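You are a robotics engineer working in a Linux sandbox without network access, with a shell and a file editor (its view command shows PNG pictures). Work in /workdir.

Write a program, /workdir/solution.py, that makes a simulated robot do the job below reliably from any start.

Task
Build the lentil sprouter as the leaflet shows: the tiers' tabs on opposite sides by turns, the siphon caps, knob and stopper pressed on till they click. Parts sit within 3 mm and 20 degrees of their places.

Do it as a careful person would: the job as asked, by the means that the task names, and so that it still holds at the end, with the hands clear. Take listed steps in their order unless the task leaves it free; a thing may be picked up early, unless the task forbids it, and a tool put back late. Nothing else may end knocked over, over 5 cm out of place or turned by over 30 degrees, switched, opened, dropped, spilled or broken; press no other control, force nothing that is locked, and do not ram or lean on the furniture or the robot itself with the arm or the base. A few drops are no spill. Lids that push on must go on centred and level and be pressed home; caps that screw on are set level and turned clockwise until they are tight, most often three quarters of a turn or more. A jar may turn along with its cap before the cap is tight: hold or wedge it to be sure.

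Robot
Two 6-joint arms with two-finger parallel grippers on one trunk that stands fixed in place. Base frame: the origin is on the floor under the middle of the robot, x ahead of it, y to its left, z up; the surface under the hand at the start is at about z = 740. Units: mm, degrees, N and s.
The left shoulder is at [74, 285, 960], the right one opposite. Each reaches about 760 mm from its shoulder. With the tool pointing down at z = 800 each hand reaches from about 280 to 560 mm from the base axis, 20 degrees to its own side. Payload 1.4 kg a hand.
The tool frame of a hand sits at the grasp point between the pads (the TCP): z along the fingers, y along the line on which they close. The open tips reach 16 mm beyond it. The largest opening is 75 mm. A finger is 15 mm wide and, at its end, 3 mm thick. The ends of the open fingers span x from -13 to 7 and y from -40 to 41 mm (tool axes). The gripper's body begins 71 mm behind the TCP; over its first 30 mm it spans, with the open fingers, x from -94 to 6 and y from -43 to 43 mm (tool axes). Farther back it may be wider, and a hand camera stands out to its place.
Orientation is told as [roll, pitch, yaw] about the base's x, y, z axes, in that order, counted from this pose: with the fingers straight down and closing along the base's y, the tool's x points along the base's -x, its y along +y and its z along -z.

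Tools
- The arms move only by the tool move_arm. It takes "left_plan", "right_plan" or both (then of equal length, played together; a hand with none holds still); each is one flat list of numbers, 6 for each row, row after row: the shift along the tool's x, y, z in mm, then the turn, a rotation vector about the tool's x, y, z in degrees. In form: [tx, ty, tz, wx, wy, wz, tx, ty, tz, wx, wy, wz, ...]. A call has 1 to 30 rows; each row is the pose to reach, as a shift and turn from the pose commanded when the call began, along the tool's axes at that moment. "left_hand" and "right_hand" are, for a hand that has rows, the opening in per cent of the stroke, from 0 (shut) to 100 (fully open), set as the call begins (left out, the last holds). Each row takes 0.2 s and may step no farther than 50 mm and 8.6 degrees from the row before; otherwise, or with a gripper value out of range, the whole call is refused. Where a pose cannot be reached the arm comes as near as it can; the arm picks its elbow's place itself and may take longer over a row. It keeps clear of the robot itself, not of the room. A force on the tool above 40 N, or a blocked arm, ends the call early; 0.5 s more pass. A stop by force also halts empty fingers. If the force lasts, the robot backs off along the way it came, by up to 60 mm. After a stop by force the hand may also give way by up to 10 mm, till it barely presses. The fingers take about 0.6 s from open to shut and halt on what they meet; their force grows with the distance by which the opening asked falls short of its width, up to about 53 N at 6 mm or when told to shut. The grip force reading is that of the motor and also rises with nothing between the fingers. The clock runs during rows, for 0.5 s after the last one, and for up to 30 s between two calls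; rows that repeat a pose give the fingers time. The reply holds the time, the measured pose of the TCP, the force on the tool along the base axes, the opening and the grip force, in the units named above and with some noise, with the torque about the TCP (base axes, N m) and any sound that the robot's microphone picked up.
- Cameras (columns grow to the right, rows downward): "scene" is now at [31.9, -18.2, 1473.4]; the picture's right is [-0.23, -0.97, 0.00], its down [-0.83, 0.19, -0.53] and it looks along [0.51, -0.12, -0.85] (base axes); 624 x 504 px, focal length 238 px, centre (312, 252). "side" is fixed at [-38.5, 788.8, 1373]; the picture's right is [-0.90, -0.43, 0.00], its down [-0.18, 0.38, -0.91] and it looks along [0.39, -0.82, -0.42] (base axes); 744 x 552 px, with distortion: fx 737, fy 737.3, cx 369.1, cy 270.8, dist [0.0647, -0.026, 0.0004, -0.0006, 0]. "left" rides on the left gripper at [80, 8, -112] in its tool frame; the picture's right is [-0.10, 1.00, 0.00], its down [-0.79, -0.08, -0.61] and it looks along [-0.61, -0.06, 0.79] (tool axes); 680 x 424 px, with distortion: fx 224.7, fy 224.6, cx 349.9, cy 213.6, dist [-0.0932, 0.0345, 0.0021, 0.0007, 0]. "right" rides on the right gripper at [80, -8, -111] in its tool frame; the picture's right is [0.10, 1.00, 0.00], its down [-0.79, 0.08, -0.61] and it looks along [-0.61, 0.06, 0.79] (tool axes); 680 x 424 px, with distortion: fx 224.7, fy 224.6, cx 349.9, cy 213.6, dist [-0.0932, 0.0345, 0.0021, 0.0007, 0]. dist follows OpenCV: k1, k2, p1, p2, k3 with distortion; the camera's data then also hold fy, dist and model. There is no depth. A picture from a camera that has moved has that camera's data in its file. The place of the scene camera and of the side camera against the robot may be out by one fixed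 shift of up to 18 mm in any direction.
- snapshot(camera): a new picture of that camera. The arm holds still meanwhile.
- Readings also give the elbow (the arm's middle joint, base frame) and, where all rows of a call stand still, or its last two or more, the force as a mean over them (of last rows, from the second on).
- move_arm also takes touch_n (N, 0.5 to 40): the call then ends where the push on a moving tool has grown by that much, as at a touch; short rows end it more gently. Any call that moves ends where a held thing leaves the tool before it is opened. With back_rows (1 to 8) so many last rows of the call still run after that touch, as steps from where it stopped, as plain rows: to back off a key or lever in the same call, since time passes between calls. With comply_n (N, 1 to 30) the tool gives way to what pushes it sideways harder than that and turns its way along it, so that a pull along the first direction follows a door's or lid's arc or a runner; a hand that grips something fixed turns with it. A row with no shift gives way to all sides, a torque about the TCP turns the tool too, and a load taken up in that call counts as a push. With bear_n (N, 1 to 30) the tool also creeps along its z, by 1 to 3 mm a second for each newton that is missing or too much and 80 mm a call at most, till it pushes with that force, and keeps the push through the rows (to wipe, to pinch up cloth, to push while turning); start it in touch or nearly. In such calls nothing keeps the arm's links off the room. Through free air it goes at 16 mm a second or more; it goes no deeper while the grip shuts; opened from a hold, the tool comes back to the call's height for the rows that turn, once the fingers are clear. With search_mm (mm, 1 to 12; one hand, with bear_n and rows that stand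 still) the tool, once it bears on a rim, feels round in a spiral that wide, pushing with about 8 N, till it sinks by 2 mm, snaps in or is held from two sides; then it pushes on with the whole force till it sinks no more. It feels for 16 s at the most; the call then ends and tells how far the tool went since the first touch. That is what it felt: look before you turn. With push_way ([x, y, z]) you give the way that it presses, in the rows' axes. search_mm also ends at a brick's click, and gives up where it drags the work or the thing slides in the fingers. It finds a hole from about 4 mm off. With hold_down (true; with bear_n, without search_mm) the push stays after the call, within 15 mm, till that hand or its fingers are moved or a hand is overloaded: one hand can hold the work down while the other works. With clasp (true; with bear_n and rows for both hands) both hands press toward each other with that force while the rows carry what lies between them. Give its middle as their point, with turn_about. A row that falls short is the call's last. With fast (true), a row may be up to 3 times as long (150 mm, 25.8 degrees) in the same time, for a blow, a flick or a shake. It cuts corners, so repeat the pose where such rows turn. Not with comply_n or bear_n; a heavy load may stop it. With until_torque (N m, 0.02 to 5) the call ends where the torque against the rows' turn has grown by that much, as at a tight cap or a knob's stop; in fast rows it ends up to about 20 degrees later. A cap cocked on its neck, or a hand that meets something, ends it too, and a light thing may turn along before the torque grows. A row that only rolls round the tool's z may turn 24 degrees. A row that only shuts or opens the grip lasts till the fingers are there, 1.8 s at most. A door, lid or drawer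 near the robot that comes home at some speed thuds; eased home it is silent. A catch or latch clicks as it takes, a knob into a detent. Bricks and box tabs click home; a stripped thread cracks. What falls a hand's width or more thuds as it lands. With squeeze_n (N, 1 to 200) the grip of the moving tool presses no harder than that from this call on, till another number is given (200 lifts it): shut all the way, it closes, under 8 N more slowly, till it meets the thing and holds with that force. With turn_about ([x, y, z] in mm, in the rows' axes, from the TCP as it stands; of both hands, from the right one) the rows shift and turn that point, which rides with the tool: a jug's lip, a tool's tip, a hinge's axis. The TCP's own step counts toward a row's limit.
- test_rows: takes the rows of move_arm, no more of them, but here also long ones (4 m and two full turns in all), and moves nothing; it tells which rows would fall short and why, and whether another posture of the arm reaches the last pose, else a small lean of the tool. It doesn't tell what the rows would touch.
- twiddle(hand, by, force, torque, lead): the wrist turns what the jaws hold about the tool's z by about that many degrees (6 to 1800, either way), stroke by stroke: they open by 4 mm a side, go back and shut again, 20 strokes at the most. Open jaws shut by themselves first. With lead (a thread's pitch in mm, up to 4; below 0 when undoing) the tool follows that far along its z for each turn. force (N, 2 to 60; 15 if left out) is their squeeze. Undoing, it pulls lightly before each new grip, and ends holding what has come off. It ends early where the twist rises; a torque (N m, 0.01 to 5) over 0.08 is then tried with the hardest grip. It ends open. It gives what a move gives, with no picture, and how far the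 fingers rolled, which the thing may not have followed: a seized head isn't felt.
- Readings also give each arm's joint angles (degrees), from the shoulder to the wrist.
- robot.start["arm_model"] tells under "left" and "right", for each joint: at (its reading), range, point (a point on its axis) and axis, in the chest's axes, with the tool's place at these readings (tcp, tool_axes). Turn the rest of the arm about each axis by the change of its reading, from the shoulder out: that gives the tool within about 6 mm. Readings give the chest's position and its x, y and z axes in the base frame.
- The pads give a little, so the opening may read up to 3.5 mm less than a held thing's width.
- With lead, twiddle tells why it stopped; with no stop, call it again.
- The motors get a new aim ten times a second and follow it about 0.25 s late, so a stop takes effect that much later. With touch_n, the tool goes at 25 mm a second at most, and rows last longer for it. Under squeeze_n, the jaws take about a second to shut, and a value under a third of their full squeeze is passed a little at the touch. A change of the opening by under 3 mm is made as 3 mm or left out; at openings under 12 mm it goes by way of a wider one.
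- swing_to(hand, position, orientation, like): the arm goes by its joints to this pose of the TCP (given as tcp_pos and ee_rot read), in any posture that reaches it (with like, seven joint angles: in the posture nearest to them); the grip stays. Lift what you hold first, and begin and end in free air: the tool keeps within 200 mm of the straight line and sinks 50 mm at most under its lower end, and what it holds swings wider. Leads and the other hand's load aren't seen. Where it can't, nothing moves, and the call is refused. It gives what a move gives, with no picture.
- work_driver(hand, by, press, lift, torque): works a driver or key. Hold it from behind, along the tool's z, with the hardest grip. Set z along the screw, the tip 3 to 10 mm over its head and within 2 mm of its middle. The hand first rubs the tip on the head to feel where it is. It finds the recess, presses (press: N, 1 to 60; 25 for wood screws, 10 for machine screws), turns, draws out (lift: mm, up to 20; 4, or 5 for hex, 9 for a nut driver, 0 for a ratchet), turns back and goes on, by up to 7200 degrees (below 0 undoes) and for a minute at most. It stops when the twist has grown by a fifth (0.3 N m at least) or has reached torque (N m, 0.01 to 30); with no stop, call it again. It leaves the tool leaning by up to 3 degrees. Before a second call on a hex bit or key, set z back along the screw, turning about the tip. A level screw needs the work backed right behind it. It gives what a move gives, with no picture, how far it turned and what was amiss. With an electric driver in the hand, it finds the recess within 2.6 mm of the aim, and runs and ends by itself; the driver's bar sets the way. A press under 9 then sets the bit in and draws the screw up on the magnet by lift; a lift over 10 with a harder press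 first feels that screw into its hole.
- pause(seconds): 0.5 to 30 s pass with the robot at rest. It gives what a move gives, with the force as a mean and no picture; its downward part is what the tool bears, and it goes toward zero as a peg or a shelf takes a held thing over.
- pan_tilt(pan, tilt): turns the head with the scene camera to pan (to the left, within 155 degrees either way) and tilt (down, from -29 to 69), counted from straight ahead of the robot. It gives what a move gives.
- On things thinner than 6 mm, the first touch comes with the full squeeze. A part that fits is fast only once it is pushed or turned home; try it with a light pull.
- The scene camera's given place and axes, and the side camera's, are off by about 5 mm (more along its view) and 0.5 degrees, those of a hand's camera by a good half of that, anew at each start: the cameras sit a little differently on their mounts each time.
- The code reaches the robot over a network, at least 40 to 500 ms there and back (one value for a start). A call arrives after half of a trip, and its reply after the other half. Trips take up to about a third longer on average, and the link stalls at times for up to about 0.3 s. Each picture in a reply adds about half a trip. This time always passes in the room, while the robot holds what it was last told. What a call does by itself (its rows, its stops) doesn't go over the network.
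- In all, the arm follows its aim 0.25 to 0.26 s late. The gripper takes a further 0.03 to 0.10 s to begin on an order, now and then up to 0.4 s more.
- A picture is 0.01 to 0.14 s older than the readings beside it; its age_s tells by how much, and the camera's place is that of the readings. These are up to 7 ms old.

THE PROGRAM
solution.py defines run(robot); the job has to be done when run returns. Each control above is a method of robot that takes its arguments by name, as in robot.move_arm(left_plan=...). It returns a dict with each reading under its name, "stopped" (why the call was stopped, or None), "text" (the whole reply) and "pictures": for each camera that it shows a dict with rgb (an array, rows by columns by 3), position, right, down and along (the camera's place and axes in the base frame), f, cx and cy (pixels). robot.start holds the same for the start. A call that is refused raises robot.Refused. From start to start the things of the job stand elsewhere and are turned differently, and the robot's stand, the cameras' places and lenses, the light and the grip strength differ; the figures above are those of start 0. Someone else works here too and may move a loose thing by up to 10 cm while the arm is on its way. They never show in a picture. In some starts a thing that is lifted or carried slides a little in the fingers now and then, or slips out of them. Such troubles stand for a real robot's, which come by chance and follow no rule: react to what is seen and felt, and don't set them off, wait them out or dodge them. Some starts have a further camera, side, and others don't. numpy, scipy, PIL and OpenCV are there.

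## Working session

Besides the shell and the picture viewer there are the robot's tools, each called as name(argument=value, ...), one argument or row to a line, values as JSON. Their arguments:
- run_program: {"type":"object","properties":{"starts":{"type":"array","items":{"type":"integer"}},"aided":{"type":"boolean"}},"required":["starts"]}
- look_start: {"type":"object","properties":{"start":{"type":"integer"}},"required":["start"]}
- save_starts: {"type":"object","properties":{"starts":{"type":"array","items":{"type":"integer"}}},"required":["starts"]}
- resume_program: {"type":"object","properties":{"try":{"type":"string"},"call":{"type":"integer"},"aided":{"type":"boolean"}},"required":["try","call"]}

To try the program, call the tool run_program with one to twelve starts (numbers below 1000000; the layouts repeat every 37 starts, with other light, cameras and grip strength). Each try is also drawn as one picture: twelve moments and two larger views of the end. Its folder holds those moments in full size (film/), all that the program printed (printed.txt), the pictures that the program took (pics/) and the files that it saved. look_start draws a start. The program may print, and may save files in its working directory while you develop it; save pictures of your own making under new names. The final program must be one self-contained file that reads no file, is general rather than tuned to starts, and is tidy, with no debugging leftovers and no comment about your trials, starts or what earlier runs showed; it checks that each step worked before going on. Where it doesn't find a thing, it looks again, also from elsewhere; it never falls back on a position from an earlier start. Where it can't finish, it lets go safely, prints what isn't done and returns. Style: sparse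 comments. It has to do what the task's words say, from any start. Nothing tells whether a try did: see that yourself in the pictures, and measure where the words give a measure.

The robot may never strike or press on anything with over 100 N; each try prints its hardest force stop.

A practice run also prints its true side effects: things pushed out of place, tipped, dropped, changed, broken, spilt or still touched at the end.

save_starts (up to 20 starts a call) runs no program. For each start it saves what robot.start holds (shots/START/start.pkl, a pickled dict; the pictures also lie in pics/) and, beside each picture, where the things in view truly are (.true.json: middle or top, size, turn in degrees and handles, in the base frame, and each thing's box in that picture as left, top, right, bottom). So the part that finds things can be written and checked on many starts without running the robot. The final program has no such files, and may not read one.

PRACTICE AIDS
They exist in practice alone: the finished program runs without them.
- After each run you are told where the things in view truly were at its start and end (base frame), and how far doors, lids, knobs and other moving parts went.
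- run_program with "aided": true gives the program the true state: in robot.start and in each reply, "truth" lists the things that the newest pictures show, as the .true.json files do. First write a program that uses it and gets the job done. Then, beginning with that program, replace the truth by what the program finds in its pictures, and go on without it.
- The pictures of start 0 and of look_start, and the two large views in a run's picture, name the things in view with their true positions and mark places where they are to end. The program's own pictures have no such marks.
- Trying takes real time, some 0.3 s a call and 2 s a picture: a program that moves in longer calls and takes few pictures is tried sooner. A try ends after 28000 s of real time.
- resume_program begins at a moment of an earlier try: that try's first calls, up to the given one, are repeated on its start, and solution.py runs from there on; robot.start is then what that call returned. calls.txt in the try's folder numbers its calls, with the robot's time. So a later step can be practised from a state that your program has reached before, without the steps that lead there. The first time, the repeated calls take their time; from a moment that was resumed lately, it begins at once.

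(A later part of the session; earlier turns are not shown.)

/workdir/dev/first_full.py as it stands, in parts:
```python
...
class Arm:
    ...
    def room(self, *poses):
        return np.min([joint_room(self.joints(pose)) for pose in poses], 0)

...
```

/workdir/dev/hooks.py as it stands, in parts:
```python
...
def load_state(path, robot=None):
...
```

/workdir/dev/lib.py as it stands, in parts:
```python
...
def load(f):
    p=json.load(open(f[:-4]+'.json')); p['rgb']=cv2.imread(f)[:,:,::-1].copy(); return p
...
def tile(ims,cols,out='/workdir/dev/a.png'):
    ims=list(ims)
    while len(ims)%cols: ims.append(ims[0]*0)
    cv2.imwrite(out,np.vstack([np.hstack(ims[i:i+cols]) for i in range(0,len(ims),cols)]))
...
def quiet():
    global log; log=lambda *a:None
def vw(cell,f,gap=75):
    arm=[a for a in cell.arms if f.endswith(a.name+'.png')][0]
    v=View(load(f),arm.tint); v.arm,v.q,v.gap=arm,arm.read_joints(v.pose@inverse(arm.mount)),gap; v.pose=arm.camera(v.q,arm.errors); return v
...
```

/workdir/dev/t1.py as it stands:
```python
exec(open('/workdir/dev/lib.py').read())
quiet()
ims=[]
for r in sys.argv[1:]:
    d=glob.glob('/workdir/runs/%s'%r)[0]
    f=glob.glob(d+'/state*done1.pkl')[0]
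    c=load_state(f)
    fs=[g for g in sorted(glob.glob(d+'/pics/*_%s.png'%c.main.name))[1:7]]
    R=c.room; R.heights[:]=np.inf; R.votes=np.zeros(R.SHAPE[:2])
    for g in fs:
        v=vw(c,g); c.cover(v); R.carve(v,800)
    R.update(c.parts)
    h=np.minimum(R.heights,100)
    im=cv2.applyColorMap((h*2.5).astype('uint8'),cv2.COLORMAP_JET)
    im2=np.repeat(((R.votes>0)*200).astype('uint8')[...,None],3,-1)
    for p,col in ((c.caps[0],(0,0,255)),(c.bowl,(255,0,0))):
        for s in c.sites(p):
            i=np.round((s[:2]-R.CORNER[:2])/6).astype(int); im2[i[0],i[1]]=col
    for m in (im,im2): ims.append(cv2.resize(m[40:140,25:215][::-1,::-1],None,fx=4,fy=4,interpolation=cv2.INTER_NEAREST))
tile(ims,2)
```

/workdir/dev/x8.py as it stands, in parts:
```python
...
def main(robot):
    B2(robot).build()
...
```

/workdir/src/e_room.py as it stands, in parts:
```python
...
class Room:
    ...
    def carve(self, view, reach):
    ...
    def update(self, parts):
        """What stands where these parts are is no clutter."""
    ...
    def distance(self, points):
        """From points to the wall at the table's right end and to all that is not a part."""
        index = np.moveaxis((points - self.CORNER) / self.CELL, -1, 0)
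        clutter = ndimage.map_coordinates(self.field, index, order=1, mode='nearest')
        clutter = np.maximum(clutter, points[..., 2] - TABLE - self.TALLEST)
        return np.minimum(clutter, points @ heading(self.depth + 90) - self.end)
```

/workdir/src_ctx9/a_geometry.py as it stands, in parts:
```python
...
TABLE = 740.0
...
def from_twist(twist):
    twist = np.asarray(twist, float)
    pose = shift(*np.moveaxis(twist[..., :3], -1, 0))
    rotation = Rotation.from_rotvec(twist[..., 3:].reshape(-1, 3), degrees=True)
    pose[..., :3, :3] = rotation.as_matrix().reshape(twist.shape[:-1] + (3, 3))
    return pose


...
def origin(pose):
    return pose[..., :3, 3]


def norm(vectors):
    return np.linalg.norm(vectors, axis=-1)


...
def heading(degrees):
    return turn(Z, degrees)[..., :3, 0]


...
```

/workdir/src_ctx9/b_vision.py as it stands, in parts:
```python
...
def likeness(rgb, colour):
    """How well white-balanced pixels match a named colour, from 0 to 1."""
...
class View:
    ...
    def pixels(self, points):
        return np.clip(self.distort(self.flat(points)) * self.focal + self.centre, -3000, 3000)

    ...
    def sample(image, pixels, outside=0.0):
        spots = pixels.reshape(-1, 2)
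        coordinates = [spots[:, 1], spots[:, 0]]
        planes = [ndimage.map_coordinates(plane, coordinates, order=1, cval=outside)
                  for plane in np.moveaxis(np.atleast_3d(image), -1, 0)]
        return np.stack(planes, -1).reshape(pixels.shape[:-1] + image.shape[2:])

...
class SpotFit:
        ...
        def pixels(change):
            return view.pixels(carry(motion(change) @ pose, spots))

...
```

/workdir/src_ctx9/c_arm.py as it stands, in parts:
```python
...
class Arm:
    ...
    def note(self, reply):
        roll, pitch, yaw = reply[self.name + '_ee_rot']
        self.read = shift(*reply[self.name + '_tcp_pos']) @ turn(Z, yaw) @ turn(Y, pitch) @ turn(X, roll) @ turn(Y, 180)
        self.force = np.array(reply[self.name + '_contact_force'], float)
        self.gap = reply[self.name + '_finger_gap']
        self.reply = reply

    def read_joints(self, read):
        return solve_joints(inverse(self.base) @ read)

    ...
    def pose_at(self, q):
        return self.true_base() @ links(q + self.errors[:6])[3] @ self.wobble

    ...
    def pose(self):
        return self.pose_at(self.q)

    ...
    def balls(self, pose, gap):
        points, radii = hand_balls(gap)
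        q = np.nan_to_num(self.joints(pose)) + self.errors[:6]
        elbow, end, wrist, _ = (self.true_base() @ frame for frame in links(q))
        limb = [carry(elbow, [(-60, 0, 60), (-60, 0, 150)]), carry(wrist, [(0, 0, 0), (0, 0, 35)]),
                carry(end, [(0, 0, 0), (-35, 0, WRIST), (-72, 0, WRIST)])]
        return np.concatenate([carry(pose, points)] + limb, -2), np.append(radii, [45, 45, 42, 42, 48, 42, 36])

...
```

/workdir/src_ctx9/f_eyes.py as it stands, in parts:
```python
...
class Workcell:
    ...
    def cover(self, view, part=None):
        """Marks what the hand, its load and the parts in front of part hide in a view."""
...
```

View /workdir/runs/044_start100/film.png

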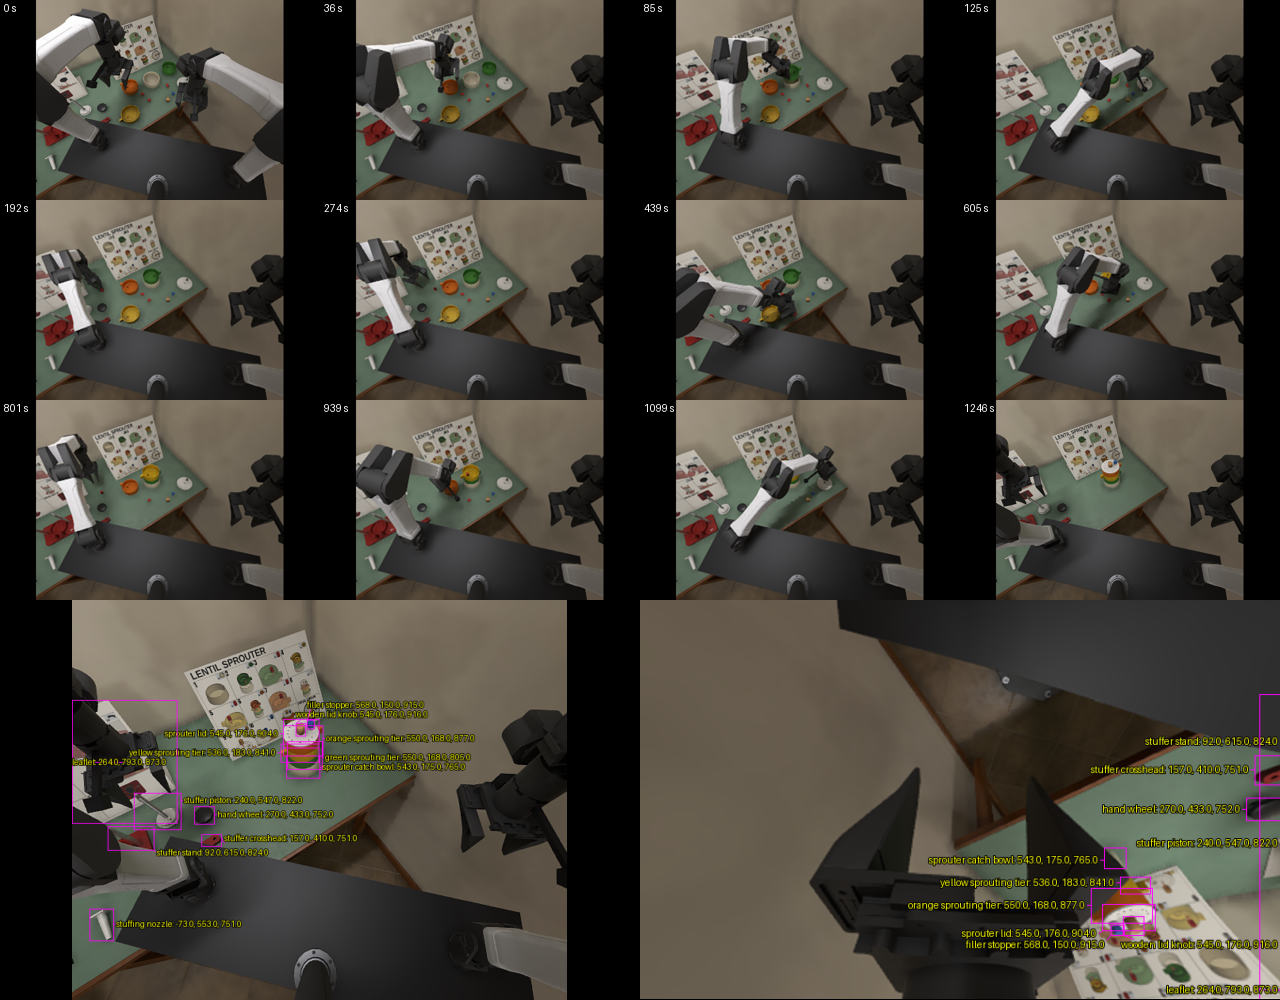

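```bash
cd /workdir/dev; python t1.py 044_start100; sed -n 1,400p /workdir/src/c_arm.py
```

```text
# ---------------------------------------------------------------- arms

STROKE = 75.0
TIP = 16.0
# Sections of a finger: z, x of its back edge (the front edge is at 7), thickness.
FINGER = np.array([(TIP, -4.5, 2.5), (-12, -30, 7), (-35, -56, 15), (-47, -96, 19), (-70, -96, 23)])
# Joint offsets; shift and turn of the arm's base; shift and turn of the camera about the TCP.
ERROR_SPREAD = np.repeat([2.5, 2.5, 8.0, 1.0, 0.3, 0.4], 3)
# Newton millimetres for each degree by which a joint trails its command.
STIFFNESS = np.array([8000, 8000, 7000, 200, 200, 200])
# How much the camera's pose may differ from the model in any one picture.
WOBBLE_SPREAD = np.repeat([0.7, 0.15], 3)
# How far the fingertips' outline seems shifted when the camera sits as it should.
MOUNT_BIAS = np.array([0.0, 0.0, -1.6])


def finger_piece(index, side, gap):
    return np.array([(x, side * (gap / 2 + y), z) for z, back, thick in FINGER[index:index + 2]
                     for x in (back, 7) for y in (0, thick)])


def hand_balls(gap):
    """Centres (tool axes) and radii of balls that cover the hand, with some slack away from the tips."""
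    balls = []
    for z in (16, 11, 6, 0, -6, -12, -20, -28, -35, -47, -60):
        back, thick = (np.interp(-z, -FINGER[:, 0], FINGER[:, k]) for k in (1, 2))
        balls += [(x, side * (gap / 2 + y), z, (TIP - z) / 20) for side in (-1, 1) for y in (0, thick)
                  for x in np.linspace(back, 7, 3 if z > -10 else 5)]
    balls += [(x, y, z, 20) for x in (-78, -44, -10) for y in (-28, 0, 28) for z in (-84, -110)]
    balls += [(x, y, -120, 20) for x in (30, 60, 86) for y in (-12, 12)]
    balls = np.array(balls, float)
    return balls[:, :3], balls[:, 3]


class Arm:
    def __init__(self, robot, name):
        self.robot, self.name = robot, name
        self.side = 1 if name == 'left' else -1
        points = np.array(robot.start['arm_model'][name]['point']) + np.round(robot.start['chest position'])
        self.base = shift(points[0, 0], points[0, 1], points[1, 2])
        self.mount = (turn(Z, 5.6 * self.side) @ shift(80.4, 0, -111.55 - 0.45 * self.side)
                      @ turn(Y, -37.7) @ turn(Z, 90))
        self.expected = np.zeros(18)
        self.errors = np.zeros(18)
        self.wobble = np.eye(4)
        self.tint = table_tint(robot.start['pictures'][name]['rgb'])
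        self.calibrated = self.clicked = False
        self.held = self.grip = None
        self.note(robot.start)

    def note(self, reply):
        roll, pitch, yaw = reply[self.name + '_ee_rot']
        self.read = shift(*reply[self.name + '_tcp_pos']) @ turn(Z, yaw) @ turn(Y, pitch) @ turn(X, roll) @ turn(Y, 180)
        self.force = np.array(reply[self.name + '_contact_force'], float)
        self.gap = reply[self.name + '_finger_gap']
        self.reply = reply

    def read_joints(self, read):
        return solve_joints(inverse(self.base) @ read)

    def true_base(self):
        return self.base @ from_twist(self.errors[6:12])

    def camera(self, q, errors):
        tool = self.base @ from_twist(errors[..., 6:12]) @ links(q + errors[..., :6])[3]
        return tool @ from_twist(errors[..., 12:]) @ self.mount

    def joints(self, pose):
        """What the joints have to read for the tool to be truly at pose."""
        return solve_joints(inverse(self.true_base()) @ pose @ inverse(self.wobble)) - self.errors[:6]

    def pose_at(self, q):
        return self.true_base() @ links(q + self.errors[:6])[3] @ self.wobble

    @property
    def q(self):
        return self.read_joints(self.read)

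    @property
    def pose(self):
        return self.pose_at(self.q)

    @property
    def leaning(self):
        return 'leant on' in self.reply['text']

    def slack(self, q):
        """Degrees left to the nearest joint limit; on a stretched arm the wrist bends less far."""
        wrist = JOINT_HIGH[3] - q[..., 3] - self.errors[3] - 0.3 * np.maximum(55 - q[..., 2], 0)
        return np.nan_to_num(np.minimum(np.minimum(q - JOINT_LOW, JOINT_HIGH - q).min(-1), wrist), nan=-90.0)

    def reach(self, *poses):
        return np.min([self.slack(self.joints(pose)) for pose in poses], 0)

    def rise(self, height):
        """Straight up, as far as the joints allow."""
        path = self.joints(lifted(self.pose, np.arange(8, height + 7, 8).clip(0, height)))
        path = path[np.minimum.accumulate(self.slack(path)) > min(self.slack(self.q), 0) - 3]
        if len(path):
            self.play(path)

    def balls(self, pose, gap):
        points, radii = hand_balls(gap)
        q = np.nan_to_num(self.joints(pose)) + self.errors[:6]
        elbow, end, wrist, _ = (self.true_base() @ frame for frame in links(q))
        limb = [carry(elbow, [(-60, 0, 60), (-60, 0, 150)]), carry(wrist, [(0, 0, 0), (0, 0, 35)]),
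                carry(end, [(0, 0, 0), (-35, 0, WRIST), (-72, 0, WRIST)])]
        return np.concatenate([carry(pose, points)] + limb, -2), np.append(radii, [45, 45, 42, 42, 48, 42, 36])

    def rows(self, path, since=None):
        """The plan that leads through joint readings, counted from where the tool is read to be, or from since."""
        if not np.isfinite(path).all():
            raise Failed('a pose is out of reach')
        rows = to_twist(inverse(self.read if since is None else since) @ self.base @ links(np.asarray(path))[3])
        for before, row in zip(rows[:, 3:], rows[1:, 3:]):
            if norm(row - before) > 180:
                row *= 1 - 360 / norm(row)
        return {self.name + '_plan': rows.round(3).ravel().tolist()}

    def admits(self, path):
        """Whether the robot lets the arm go this way, clear of its own body."""
        try:
            text = self.robot.test_rows(**self.rows(path))['text']
        except self.robot.Refused as refusal:  # dev
            log('TEST REFUSED', refusal); return False  # dev
        except self.robot.Refused:
            return False
        if 'fall short' in text: log('NOT ADMITTED' if 'would meet' in text else 'short', text[:200])  # dev
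        return 'would meet' not in text

    def play(self, path, gap=None, since=None, **options):
        """Moves through joint readings, one a row; tells why it was stopped, if it was."""
        if gap is not None:
            options[self.name + '_hand'] = float(np.clip(100 * gap / STROKE, 0, 100))
        try:
            self.note(self.robot.move_arm(**self.rows(path, since), **options))
        except self.robot.Refused as refusal:
            raise Failed(f'a move was refused: {refusal}')
        self.clicked |= any(sound in str(self.reply.get('heard')) for sound in ('snap', 'click'))
        log('  play', self.name, len(path), options, '->', origin(self.pose), 'err', to_twist(inverse(self.base @ links(path[-1])[3]) @ self.read), 'F', self.force, 'gap', self.gap, self.reply['stopped'], self.reply.get('heard'), [l for l in self.reply['text'].split('\n') if not l.startswith(('time_s', 'left_', 'right_', 'chest', 'head', 'truth', 'heard', 'stopped', 'left joints', 'right joints'))])  # dev
        if self.reply.get('heard'): log('HEARD', self.reply['heard'])  # dev
        if self.reply['stopped'] and 'touch_n' not in options: log('STOPPED', self.reply['stopped'])  # dev
        if self.held and gap is None and self.gap < self.held.kind.width / 2:
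            lost, self.held = self.held, None
            lost.last_spot = origin(self.pose)
            raise Failed(f'the {lost.name} slipped out of the fingers')
        if 'out of reach' in self.reply['text'] and self.miss(path[-1]) > 8:
            raise Failed('the arm cannot get there')
        return self.reply['stopped']

    def miss(self, q):
        """How far the tool is from where these joint readings would have it, in millimetres at arm's length."""
        twist = to_twist(inverse(self.base @ links(q)[3]) @ self.read)
        return max(norm(twist[:3]), 3 * norm(twist[3:]))

    def go(self, goal, pace=15.0, rest=0, **options):
        """A straight move of about pace millimetres a row."""
        start = self.pose
        twist = to_twist(inverse(start) @ goal)
        count = int(np.clip(np.ceil(max(norm(twist[:3]) / pace, norm(twist[3:]) / 5)), 1, 30 - rest))
        shares = np.minimum(np.arange(1, count + rest + 1) / count, 1)
        return self.play(self.joints(start @ from_twist(shares[:, None] * twist)), **options)

    def lower(self, goal, touch=5.0, pace=4.0):
        """Goes down to goal; False if something is in the way. Friction can feel like a touch, so it tries again."""
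        for _ in range(6):
            height = self.pose[2, 3]
            touched = self.go(goal, pace, touch_n=touch)
            if self.leaning:
                raise Failed('the arm touches something')
            if not touched:
                return True
            if height - self.pose[2, 3] < 1.0:
                break
        return False

    def push(self, most, travel):
        """Pushes straight down, harder step by step, until something clicks; ends without force.

        The wrist is far softer than the shoulder, so each joint is led by its own share of the force.
        """
        line, commanded = self.pose, self.read
        for force in np.arange(5, 1.6 * most, 2.5):
            q = self.joints(shift(z=self.pose[2, 3] - line[2, 3] - 0.5) @ line)
            levers = np.degrees((self.pose_at(q + 0.01 * np.eye(6))[:, 2, 3] - self.pose_at(q)[2, 3]) / 0.01)
            aim = q - force * levers / STIFFNESS
            if not self.slack(aim) > -10:
                break
            stopped = self.play([aim], since=commanded)
            commanded = self.read if stopped else self.base @ links(aim)[3]
            log('    push', force, 'lead', aim - self.q, 'off', origin(self.pose - line), 'F', self.force)  # dev
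            if stopped or self.clicked or self.force[2] > most or line[2, 3] - self.pose[2, 3] > travel + force / 2.5:
                break
        # Under load the joints read deeper than the tool is, so it may take more than one step to ease off.
        for _ in range(3):
            self.play(np.linspace(self.read_joints(commanded), self.q, 5)[1:], since=commanded)
            commanded = self.base @ links(self.joints(lifted(self.pose, -self.force[2] / 4)))[3]
            if self.force[2] < 5:
                break

    def set_gap(self, gap, rows=3, **options):
        self.play(np.tile(self.q, (rows, 1)), gap, **options)

    def follow(self, path, gap=None):
        """Runs along a finely sampled path of joint readings, starting and ending gently."""
        poses = links(path)[3]
        steps = to_twist(inverse(poses[:-1]) @ poses[1:])
        length = np.append(0, np.cumsum(np.maximum(norm(steps[:, :3]) / 36, norm(steps[:, 3:]) / 6) + 1e-6))
        calls = int(np.ceil(length[-1] / 19))
        count = int(np.ceil(1.4 * length[-1] / calls)) + 1
        share = np.append(np.arange(1, count + 1) / count, 1)
        share = share - 0.4 * np.sin(2 * np.pi * share) / (2 * np.pi)
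        for call in range(calls):
            places = (call + share) * length[-1] / calls
            rows = np.stack([np.interp(places, length, joint) for joint in path.T], -1)
            if self.play(rows, gap) or self.leaning or self.miss(rows[-1]) > 18:
                return False
        return True

    def snapshot(self):
        view = View(self.robot.snapshot(camera=self.name)['pictures'][self.name], self.tint)
        view.arm, view.q = self, self.read_joints(view.pose @ inverse(self.mount))
        view.gap = self.gap
        return view

    def measure_mount(self, views):
        """The open fingertips show how the camera sits on the hand."""
        shifts = []
        for view in views:
            placed, view.pose = view.pose, self.mount
            view.hidden[:] = 0
            tips = [finger_piece(0, side, view.gap) for side in (-1, 1)]
            fit = Fit(view, tips, 'black', [4, 4, 4], (12, 8, 4, 2.5, 2.5), usable=lambda points: points[:, 2] > -8)
            view.pose = placed
            if fit.quality > 0.6:
                shifts.append(fit.shift)
        if shifts:
            self.errors[12:15] = self.expected[12:15] = MOUNT_BIAS - np.median(shifts, 0)
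        log('mount', self.name, np.array(shifts))  # dev
        return bool(shifts)


class Mark:
    """A place that stays the same from picture to picture."""

    def __init__(self, point, spread):
        self.point, self.expected, self.spread = np.array(point, float), np.array(point, float), np.array(spread, float)


class Calibration:
    """Least squares over all sightings, for the arms' errors and the places of the marks."""

    def __init__(self, arms):
        self.arms, self.sightings = arms, []

    def add(self, view, seen):
        axes = view.pose[:3, :3]
        points = np.array([(point - origin(view.pose)) @ axes for _, point, _ in seen])
        covariances = np.array([axes.T @ covariance @ axes + 0.1 ** 2 * np.eye(3) for _, _, covariance in seen])
        view.sighting = dict(arm=view.arm, q=view.q, marks=[mark for mark, _, _ in seen], points=points,
                             covariances=covariances, wobble=np.zeros(6), weights=np.ones(len(seen)))
        self.sightings.append(view.sighting)

    def solve(self, rounds=3):
        marks = list({id(mark): mark for sighting in self.sightings for mark in sighting['marks']}.values())
        first = {id(mark): 36 + 3 * k for k, mark in enumerate(marks)}
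        expected = np.concatenate([arm.expected for arm in self.arms] + [mark.expected for mark in marks])
        prior = np.concatenate([ERROR_SPREAD] * 2 + [mark.spread for mark in marks]) ** -2.0
        for round_ in range(rounds + 1):
            state = np.concatenate([arm.errors for arm in self.arms] + [mark.point for mark in marks])
            normal, pull = np.diag(prior), prior * (expected - state)
            for sighting in self.sightings:
                slope, miss, trust = self.linearise(sighting, reweigh=round_ > 0)
                columns = np.concatenate([18 * self.arms.index(sighting['arm']) + np.arange(18)]
                                         + [first[id(mark)] + np.arange(3) for mark in sighting['marks']])
                normal[np.ix_(columns, columns)] += slope.T @ trust @ slope
                pull[columns] += slope.T @ trust @ miss
            if round_ < rounds:
                state = state + np.linalg.solve(normal, pull)
                for k, arm in enumerate(self.arms):
                    arm.errors = state[18 * k:18 * k + 18]
                for mark in marks:
                    mark.point = state[first[id(mark)]:][:3]

    @staticmethod
    def linearise(sighting, reweigh):
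        arm, count = sighting['arm'], len(sighting['marks'])
        cameras = arm.camera(sighting['q'], arm.errors + np.vstack([np.zeros(18), 0.01 * np.eye(18)]))
        cameras = np.concatenate([cameras, cameras[0] @ from_twist(0.01 * np.eye(6))])
        local = carry(inverse(cameras), [mark.point for mark in sighting['marks']]).reshape(25, -1)
        slope, miss = (local[1:] - local[0]).T / 0.01, sighting['points'].ravel() - local[0]
        sway = slope[:, 18:] * WOBBLE_SPREAD ** 2 @ slope[:, 18:].T
        for k, covariance in enumerate(sighting['covariances']):
            rows = slice(3 * k, 3 * k + 3)
            if reweigh:
                surprise = miss[rows] @ np.linalg.solve(covariance + sway[rows, rows], miss[rows])
                sighting['weights'][k] = 1 / (1 + (surprise / 12) ** 2)
            sway[rows, rows] += covariance / sighting['weights'][k] + (1 / sighting['weights'][k] - 1) * 0.2 * np.eye(3)
        trust = np.linalg.inv(sway)
        sighting['wobble'] = WOBBLE_SPREAD ** 2 * (slope[:, 18:].T @ trust @ miss)
        sighting['miss'] = miss - slope[:, 18:] @ sighting['wobble']  # dev
        return np.hstack([slope[:, :18], np.kron(np.eye(count), cameras[0, :3, :3].T)]), miss, trust
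```

```bash
cd /workdir/dev; cat > t2.py <<'E'
exec(open('/workdir/dev/lib.py').read())
quiet()
d='/workdir/runs/044_start100'
c=load_state(glob.glob(d+'/state*done11.pkl')[0]); arm=c.main
st,calls=pickle.load(open(d+'/calls.pkl','rb'))
rod=np.column_stack([np.full(20,234.),np.full(20,532.),np.linspace(745,904,20)])
out=[]
for k,(n,kw,r) in enumerate(calls):
    if not isinstance(r,dict) or 'left_tcp_pos' not in r: continue
    before=arm.read; arm.note(r)
    poses=[arm.pose]
    if n=='move_arm' and 'left_plan' in kw:
        rows=np.reshape(kw['left_plan'],(-1,6)); poses+=list(arm.pose_at(arm.read_joints(before@from_twist(rows))))
    p,rad=arm.balls(np.array(poses),arm.gap)
    dist=norm(p[:,:,None]-rod).min(-1)-rad
    i=np.unravel_index(dist.argmin(),dist.shape)
    if dist.min()<15: print(k+1,n,'%.0f'%dist.min(),'ball',i[1],'of',len(rad),p[i],'tcp',origin(poses[i[0]]),'field %.0f'%c.room.distance(p[i][None])[0])
R=c.room; i=np.round((np.array([234,532])-R.CORNER[:2])/6).astype(int)
print(R.heights[i[0]-8:i[0]+9,i[1]-8:i[1]+9].astype(int))
E
python t2.py
```

```text
358 move_arm 15 ball 202 of 211 [258.51 540.01 927.23] tcp [347.05 481.67 823.81] field 91
398 move_arm 4 ball 199 of 211 [217.19 526.86 920.64] tcp [314.26 499.65 847.97] field 82
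401 move_arm -7 ball 199 of 211 [222.15 537.58 887.33] tcp [314.52 494.7  816.11] field 82
403 pause -4 ball 199 of 211 [228.63 546.57 865.72] tcp [319.9  498.78 796.22] field 78
405 move_arm -13 ball 206 of 211 [246.67 529.01 929.94] tcp [320.28 500.44 776.52] field 107
407 pause -12 ball 206 of 211 [247.27 529.43 931.07] tcp [320.95 501.71 777.52] field 106
409 move_arm -26 ball 206 of 211 [248.79 528.1  910.15] tcp [322.22 499.53 756.65] field 106
410 move_arm -26 ball 206 of 211 [248.29 528.49 909.02] tcp [322.33 499.73 755.85] field 106
412 pause -27 ball 206 of 211 [248.19 528.39 908.92] tcp [322.24 499.63 755.75] field 106
414 move_arm -27 ball 206 of 211 [247.91 528.22 909.06] tcp [321.76 499.02 755.87] field 107
415 move_arm -23 ball 206 of 211 [247.91 528.23 917.07] tcp [321.75 499.03 763.89] field 107
417 move_arm -18 ball 199 of 211 [235.03 530.35 894.44] tcp [307.14 483.6  804.67] field 97
[[ 0  0  0  0  0  0  0  0  0  0  0  0  0  0  0  0  0]
 [ 0  0  0  0  0  0  0  0  0  0  0  0 12 12 12  0  0]
 [ 0  0  0  0  0  0  0  0  0  0 12 12 12 12 12 12  0]
 [ 0  0  0  0  0  0  0  0  0 24 24 24 24 24 12 12 12]
 [ 0  0  0  0  0  0  0  0 36 36 36 36 24 24 24 12 12]
 [ 0  0  0  0  0  0  0  0 48 36 36 36 36 24 24 12  0]
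 [ 0  0  0  0  0  0  0 48 48 48 48 36 36 24 24 12  0]
 [ 0  0  0  0  0  0  0 48 48 48 48 36 36 24 24 12  0]
 [ 0  0  0  0  0  0  0 60 48 48 36 36 36 24 24 12  0]
 [ 0  0  0  0  0  0  0 48 48 36 36 36 36 24 12  0  0]
 [ 0  0  0  0  0  0  0  0 48 36 36 36 24 12  0  0  0]
 [ 0  0  0  0  0  0  0  0  0 24 24 24 12  0  0  0  0]
 [ 0  0  0  0  0  0  0  0  0  0  0  0  0  0  0  0  0]
 [ 0  0  0  0  0  0  0  0  0  0  0  0  0  0  0  0  0]
 [ 0  0  0  0  0  0  0  0  0  0  0  0  0  0  0  0  0]
 [ 0  0  0  0  0  0  0  0  0  0  0  0  0  0  0  0  0]
 [ 0  0  0  0  0  0  0  0  0  0  0  0  0  0  0  0  0]]
```

View /workdir/dev/a.png

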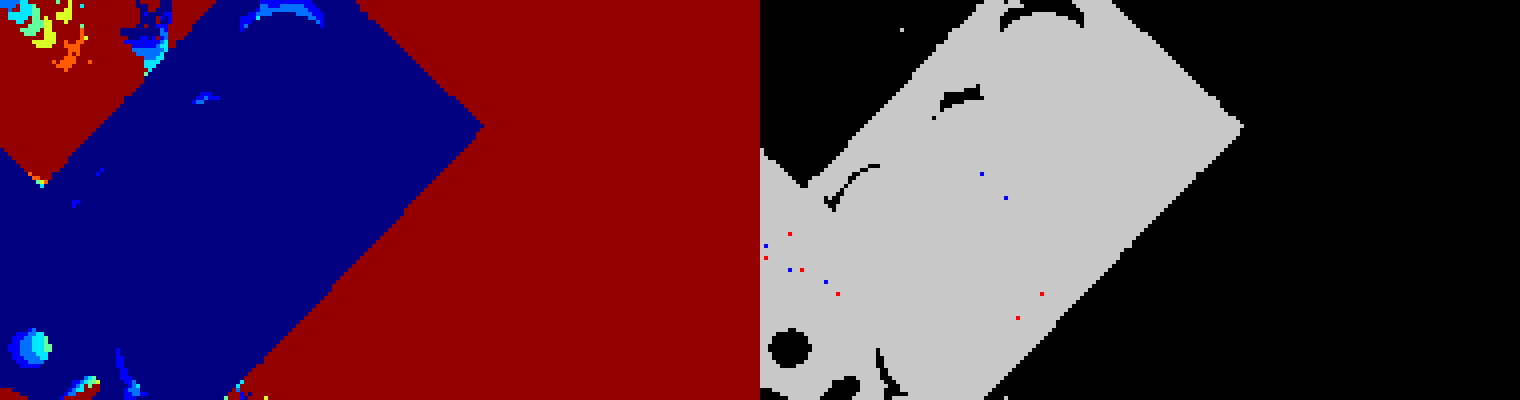

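```bash
cd /workdir/dev; cat > t3.py <<'E'
exec(open('/workdir/dev/lib.py').read())
quiet()
ims=[]
M=float(sys.argv[1])
for r in sys.argv[2:]:
    d=glob.glob('/workdir/runs/%s'%r)[0]
    f=glob.glob(d+'/state*done1.pkl')[0]
    c=load_state(f)
    fs=[g for g in sorted(glob.glob(d+'/pics/*_%s.png'%c.main.name))[1:7]]
    R=c.room; R.heights[:]=np.inf; R.votes=np.zeros(R.SHAPE[:2]); H=R.heights.copy()
    for g in fs:
        v=vw(c,g); c.cover(v); R.carve(v,800)
        table=((likeness(v.smooth,'table')>0.4)&(v.hidden==0)).astype('uint8')
        clear=cv2.distanceTransform(table,cv2.DIST_L2,3)
        near=norm(R.cells-origin(v.pose))<800
        for h in (220,170,130,100,80,60,48,36,24,12,0):
            o=near&(H>h)
            if TABLE+h<v.pose[2,3]-50:
                p=R.cells[o]+[0,0,h]
                free=v.sample(clear,v.pixels(p))>M*v.focal[0]/norm(p-origin(v.pose))
                H[o]=np.where(free,h,H[o])
    R.update(c.parts)
    for h in (R.heights,np.where(R.heights>=24,H,R.heights)):
        im=cv2.applyColorMap((np.minimum(h,250)).astype('uint8'),cv2.COLORMAP_JET)
        ims.append(cv2.resize(im[40:140,45:235][::-1,::-1],None,fx=4,fy=4,interpolation=cv2.INTER_NEAREST))
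tile(ims,2)
E
python t3.py 9 044_start100 043_start81 044_start94
```

```text
(no output)
```

View /workdir/dev/a.png

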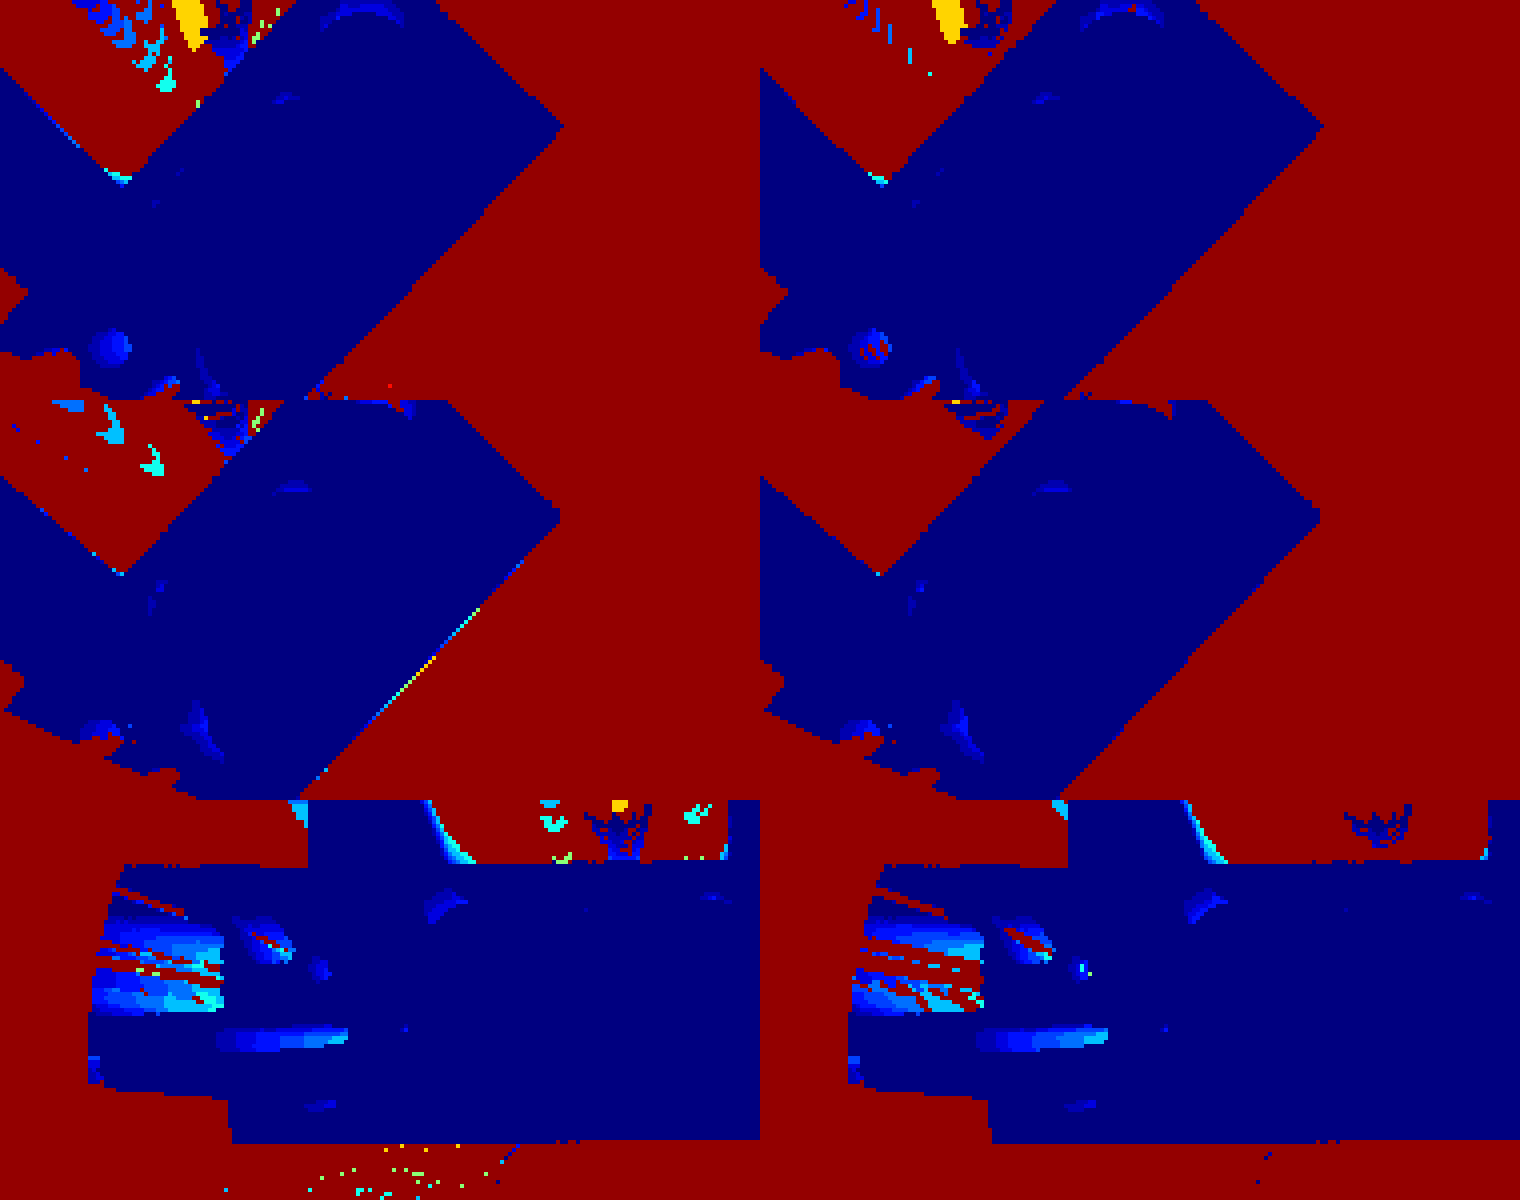

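```bash
cd /workdir/dev; cat > t4.py <<'E'
exec(open('/workdir/dev/lib.py').read())
quiet()
T={90:[(543,-224),(545,-234,-88),(543,-215,94),(545,-235,-82),(543,-225)],
91:[(597,-163),(598,-174,-85),(597,-154,95),(598,-173,-84),(597,-164)],
92:[(529,-211),(530,-221,-89),(529,-201,91),(530,-221,-87),(529,-209)],
93:[(543,-224),(545,-235,-88),(544,-216,92),(544,-235,-85),(543,-224)],
94:[(508,-259),(509,-270,-88),(509,-251,92),(509,-272,-89),(507,-262)],
95:[(576,-261),(576,-272,-91),(577,-251,88),(577,-271,-89),(577,-261)],
96:[(600,-147),(600,-157,-89),(600,-138,88),(601,-158,-88),(600,-149)],
97:[(608,-152),(608,-163,-89),(609,-144,88),(609,-164,-90),(608,-154)],
98:[(508,-189),(509,-200,-89),(508,-181,91),(509,-201,-89),(509,-190)],
99:[(500,-235),(501,-244,-88),(500,-225,90),(499,-245,-90),(500,-236)],
100:[(543,175),(550,168,-48),(536,183,131),(550,168,-48),(545,176)],
120:[(579,-260),(580,-270,-90),(580,-251,90),(580,-272,-87),(578,-262)]}
A=[];B=[]
for s,t in T.items():
    c=load_state(glob.glob('/workdir/runs/044_start%d/state*done11.pkl'%s)[0])
    tr=np.array([np.array(p[:2])-(10*heading(p[2])[:2] if len(p)>2 else 0) for p in t])
    es=np.array([p.mark.point[:2] for p in c.parts[:5]])
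    print(s,'bowl err',es[0]-tr[0],'true',(tr[1:]-tr[0]).round(1).tolist(),'est',(es[1:]-es[0]).round(1).tolist())
    if s!=100: A.append(tr[1:]-tr[0]); B.append(es[1:]-es[0])
print(np.mean(A,0),np.std(A,0),np.mean(B,0),np.std(B,0),sep='\n')
E
python t4.py; cat /workdir/src/d_parts.py | sed -n 1,110p
```

```text
90 bowl err [14.24 -3.89] true [[1.7, -0.0], [0.7, -1.0], [0.6, -1.1], [0.0, -1.0]] est [[1.3, -0.1], [3.1, -1.6], [0.9, -0.6], [1.1, -1.7]]
91 bowl err [-2.28 -1.02] true [[0.1, -1.0], [0.9, -1.0], [-0.0, -0.1], [0.0, -1.0]] est [[0.6, -1.1], [2.4, -1.5], [1.4, 0.1], [0.9, -2.3]]
92 bowl err [-0.18 -1.99] true [[0.8, -0.0], [0.2, 0.0], [0.5, -0.0], [0.0, 2.0]] est [[1.0, -0.3], [-0.1, -0.1], [1.7, 0.8], [1.4, 1.0]]
93 bowl err [ 8.9  10.17] true [[1.7, -1.0], [1.3, -2.0], [0.1, -1.0], [0.0, 0.0]] est [[1.0, -0.6], [3.1, -2.1], [1.1, -1.4], [0.8, -0.8]]
94 bowl err [13.58  1.7 ] true [[0.7, -1.0], [1.3, -2.0], [0.8, -3.0], [-1.0, -3.0]] est [[0.9, -0.7], [2.9, -1.9], [0.7, -1.3], [1.8, -3.4]]
95 bowl err [ 6.6  -1.41] true [[0.2, -1.0], [0.7, 0.0], [0.8, -0.0], [1.0, 0.0]] est [[-0.3, -0.9], [-1.0, -1.7], [-0.6, 1.3], [1.7, 0.4]]
96 bowl err [ 6.4  -9.86] true [[-0.2, -0.0], [-0.3, -1.0], [0.7, -1.0], [0.0, -2.0]] est [[-0.0, -0.1], [1.8, 0.6], [0.1, 0.5], [1.0, -1.9]]
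97 bowl err [12.58  7.31] true [[-0.2, -1.0], [0.7, -2.0], [1.0, -2.0], [0.0, -2.0]] est [[-0.1, -0.2], [1.3, -2.3], [2.5, -2.0], [3.0, -2.7]]
98 bowl err [ 1.27 -1.02] true [[0.8, -1.0], [0.2, -2.0], [0.8, -2.0], [1.0, -1.0]] est [[1.3, -1.8], [2.1, -1.6], [0.4, -1.4], [1.6, -0.7]]
99 bowl err [12.06 -0.  ] true [[0.7, 1.0], [0.0, 0.0], [-1.0, 0.0], [0.0, -1.0]] est [[0.9, 0.9], [2.0, 1.1], [-0.3, 0.1], [1.2, -1.9]]
100 bowl err [-2.3   8.02] true [[0.3, 0.4], [-0.4, 0.5], [0.3, 0.4], [2.0, 1.0]] est [[0.4, -0.2], [-0.5, -0.6], [0.6, 0.2], [1.8, 0.8]]
120 bowl err [-1.91  2.6 ] true [[1.0, 0.0], [1.0, -1.0], [0.5, -2.0], [-1.0, -2.0]] est [[0.4, -2.0], [2.2, -2.3], [1.1, -1.6], [1.8, -3.0]]
[[ 0.66 -0.46]
 [ 0.6  -1.08]
 [ 0.43 -1.11]
 [ 0.   -1.  ]]
[[0.61 0.66]
 [0.52 0.79]
 [0.54 0.99]
 [0.6  1.28]]
[[ 0.64 -0.62]
 [ 1.78 -1.23]
 [ 0.82 -0.49]
 [ 1.48 -1.55]]
[[0.54 0.79]
 [1.25 1.13]
 [0.86 1.06]
 [0.61 1.33]]


# ---------------------------------------------------------------- parts

class Kind:
    def __init__(self, radius, height, rings, hold, wall=None, floor=0.0, hole=None, spigot=()):
        self.radius, self.height, self.wall, self.floor, self.hole = radius, height, wall, floor, hole
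        self.hold_top, self.hold_depth, self.width = hold
        self.opening = max(self.width + 15, 24)
        self.big = radius > 30
        self.body, self.nested_body = (np.vstack([circle(r, z, 72 if self.big else 32) for r, z in shown])
                                       for shown in ([*spigot, *rings], rings))
        self.hull = np.vstack([circle(radius, z, 24 if self.big else 6) for z in (0, height)])


# Rings are (radius, z). A hold is the top of what the fingers take, how deep they reach, and its width.
# A hole is (x, z, radius) in the part's axes, whose x points to the tab or the filler neck.
BOWL = Kind(60, 50, [(59.1, 2.3), (58.8, 22.6), (56.3, 50.7)], (50, 20, 7), wall=52.0, floor=5)
TIER = Kind(55, 42, [(54.5, 5.6), (54.6, 42)], (42, 20, 3), wall=52.0, floor=10, hole=(24.0, 29.5, 2.8),
            spigot=[(49, 0)])
LID = Kind(55, 11, [(54.9, 7.0), (54.9, 10.0)], (24, 10, 9), floor=10, hole=(35.0, 20.5, 6.5))
CAP = Kind(9, 22, [(8.3, 0.6), (8.75, 20.7), (7.5, 22.2)], (22, 14, 17))
KNOB = Kind(13, 28, [(12.5, 0.4), (12.9, 26), (11.75, 27.7)], (28, 17, 25))
STOPPER = Kind(10.5, 23, [(5.8, 0), (9.5, 8.3), (10.3, 13), (9, 22.8)], (23, 11, 20))
TAB = np.column_stack(grid((54, 76), (-6, 6), (12, 37)))
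TIER.hull = np.vstack([TIER.hull, TAB])
# How deep a tier or the lid nests in what is under it.
NEST = 6.0
VENTS = circle(40.0, LID.floor, 18)[3:16]


class Part:
    def __init__(self, name, kind, colour):
        self.name, self.kind, self.colour = name, kind, colour
        self.mark = self.attitude = self.seen = self.last_spot = None
        self.turn_known = self.built = self.tumbled = False
        self.ground, self.turns = TABLE, 0.0

    def put(self, pose, across=30.0, up=1.5):
        """Places the part anew, with how far that may be out; the height is sure on the table."""
        self.mark, self.attitude = Mark(origin(pose), (across, across, up)), shift(*-origin(pose)) @ pose
        self.ground = self.middle[2] - (self.kind.radius if self.lying else self.kind.height / 2)
        if abs(self.ground - TABLE) < 1:
            self.mark.spread[2] = 0.2
        self.last_spot, self.turns = self.spot, 0.0

    @property
    def pose(self):
        return shift(*self.mark.point) @ self.attitude

    @property
    def middle(self):
        return origin(self.pose @ shift(z=self.kind.height / 2))

    @property
    def spot(self):
        return np.append(self.middle[:2], self.ground)

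    @property
    def yaw(self):
        return bearing(self.attitude[:3, 0])

    def turned(self, yaw):
        return self.attitude @ turn(Z, yaw - self.yaw)

    @property
    def upright(self):
        return self.attitude[2, 2] > 0.9

    @property
    def lying(self):
        return abs(self.attitude[2, 2]) < 0.9

    @property
    def flipped(self):
        return self.pose @ shift(z=self.kind.height) @ turn(X, 180)

    @property
    def on_table(self):
        return self.ground < TABLE + 4

    def body(self):
        return carry(self.pose, self.kind.body if self.on_table else self.kind.nested_body)

    def distance(self, points):
        """From points to the part, which is taken as a few rings and upright or lying cylinders."""
        kind = self.kind
        x, y, z = np.moveaxis((points - self.mark.point) @ self.attitude[:3, :3], -1, 0)

        def solid(across, top):
            beyond = np.maximum(z - top, -z)
            return np.where((across > 0) | (beyond > 0), np.hypot(np.maximum(across, 0), np.maximum(beyond, 0)),
                            np.maximum(across, beyond))

        out = np.hypot(x, y)
        pieces = [solid(out - kind.radius, max(kind.floor - 7, 1) if kind.wall else kind.height)]
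        if kind.wall:
            pieces.append(solid(np.maximum(out - kind.radius, kind.wall - out), kind.height))
        if kind is TIER and self.turn_known:
            pieces += [solid(np.maximum(np.abs(x - 65) - 10, np.abs(y) - 6), 40), solid(np.hypot(x - 24, y) - 5, 29)]
        elif kind is TIER:
            pieces.append(solid(out - 75, 40))
        elif kind is LID:
            pieces.append(solid(np.hypot(x - 34, y) - 11, 21) if self.turn_known else solid(out - 47, 21))
            pieces.append(solid(out - 5, 24))
        return np.min(pieces, 0)


def fit_part(view, part, pose, spread, reaches=(6, 4, 2.5, 2.5)):
    """The lid is measured by its vents where enough of them show; all else by its outline."""
```

look_start(
  start=99,
)

```text
time_s: 0.0
left_tcp_pos: [270.6, -34.6, 965.4]
left_ee_rot: [-0.4, 0.1, -0.2]
left_contact_force: [-0.2, 0.0, -0.7]
left_wrist_torque: [0.02, -0.01, 0.03]
left_finger_gap: 75.0
left_gripper_force: 0.1
left_joint angles: [52.6, 34.3, 0.0, 63.1, 82.3, 89.7, 52.4]
left_elbow: [163.1, 166.0, 1178.0]
right_tcp_pos: [260.6, -296.0, 964.7]
right_ee_rot: [0.3, 0.1, 0.2]
right_contact_force: [-0.3, -0.1, 0.4]
right_wrist_torque: [0.01, -0.01, -0.01]
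right_finger_gap: 75.0
right_gripper_force: 0.1
right_joint angles: [0.8, -5.8, 0.0, 113.6, 72.3, 89.7, 0.5]
right_elbow: [54.1, -300.0, 1222.9]
chest position: [-0.0, -0.1, 960.0]
chest axes: [[1.0, 0.0, 0.0], [0.0, 1.0, 0.0], [0.0, 0.0, 1.0]]
head pan, tilt: [-27.3, 62.8]
pictures: runs/045_start99/pics/000_scene.png, runs/045_start99/pics/000_right.png, runs/045_start99/pics/000_left.png, runs/045_start99/pics/000_side.png
```

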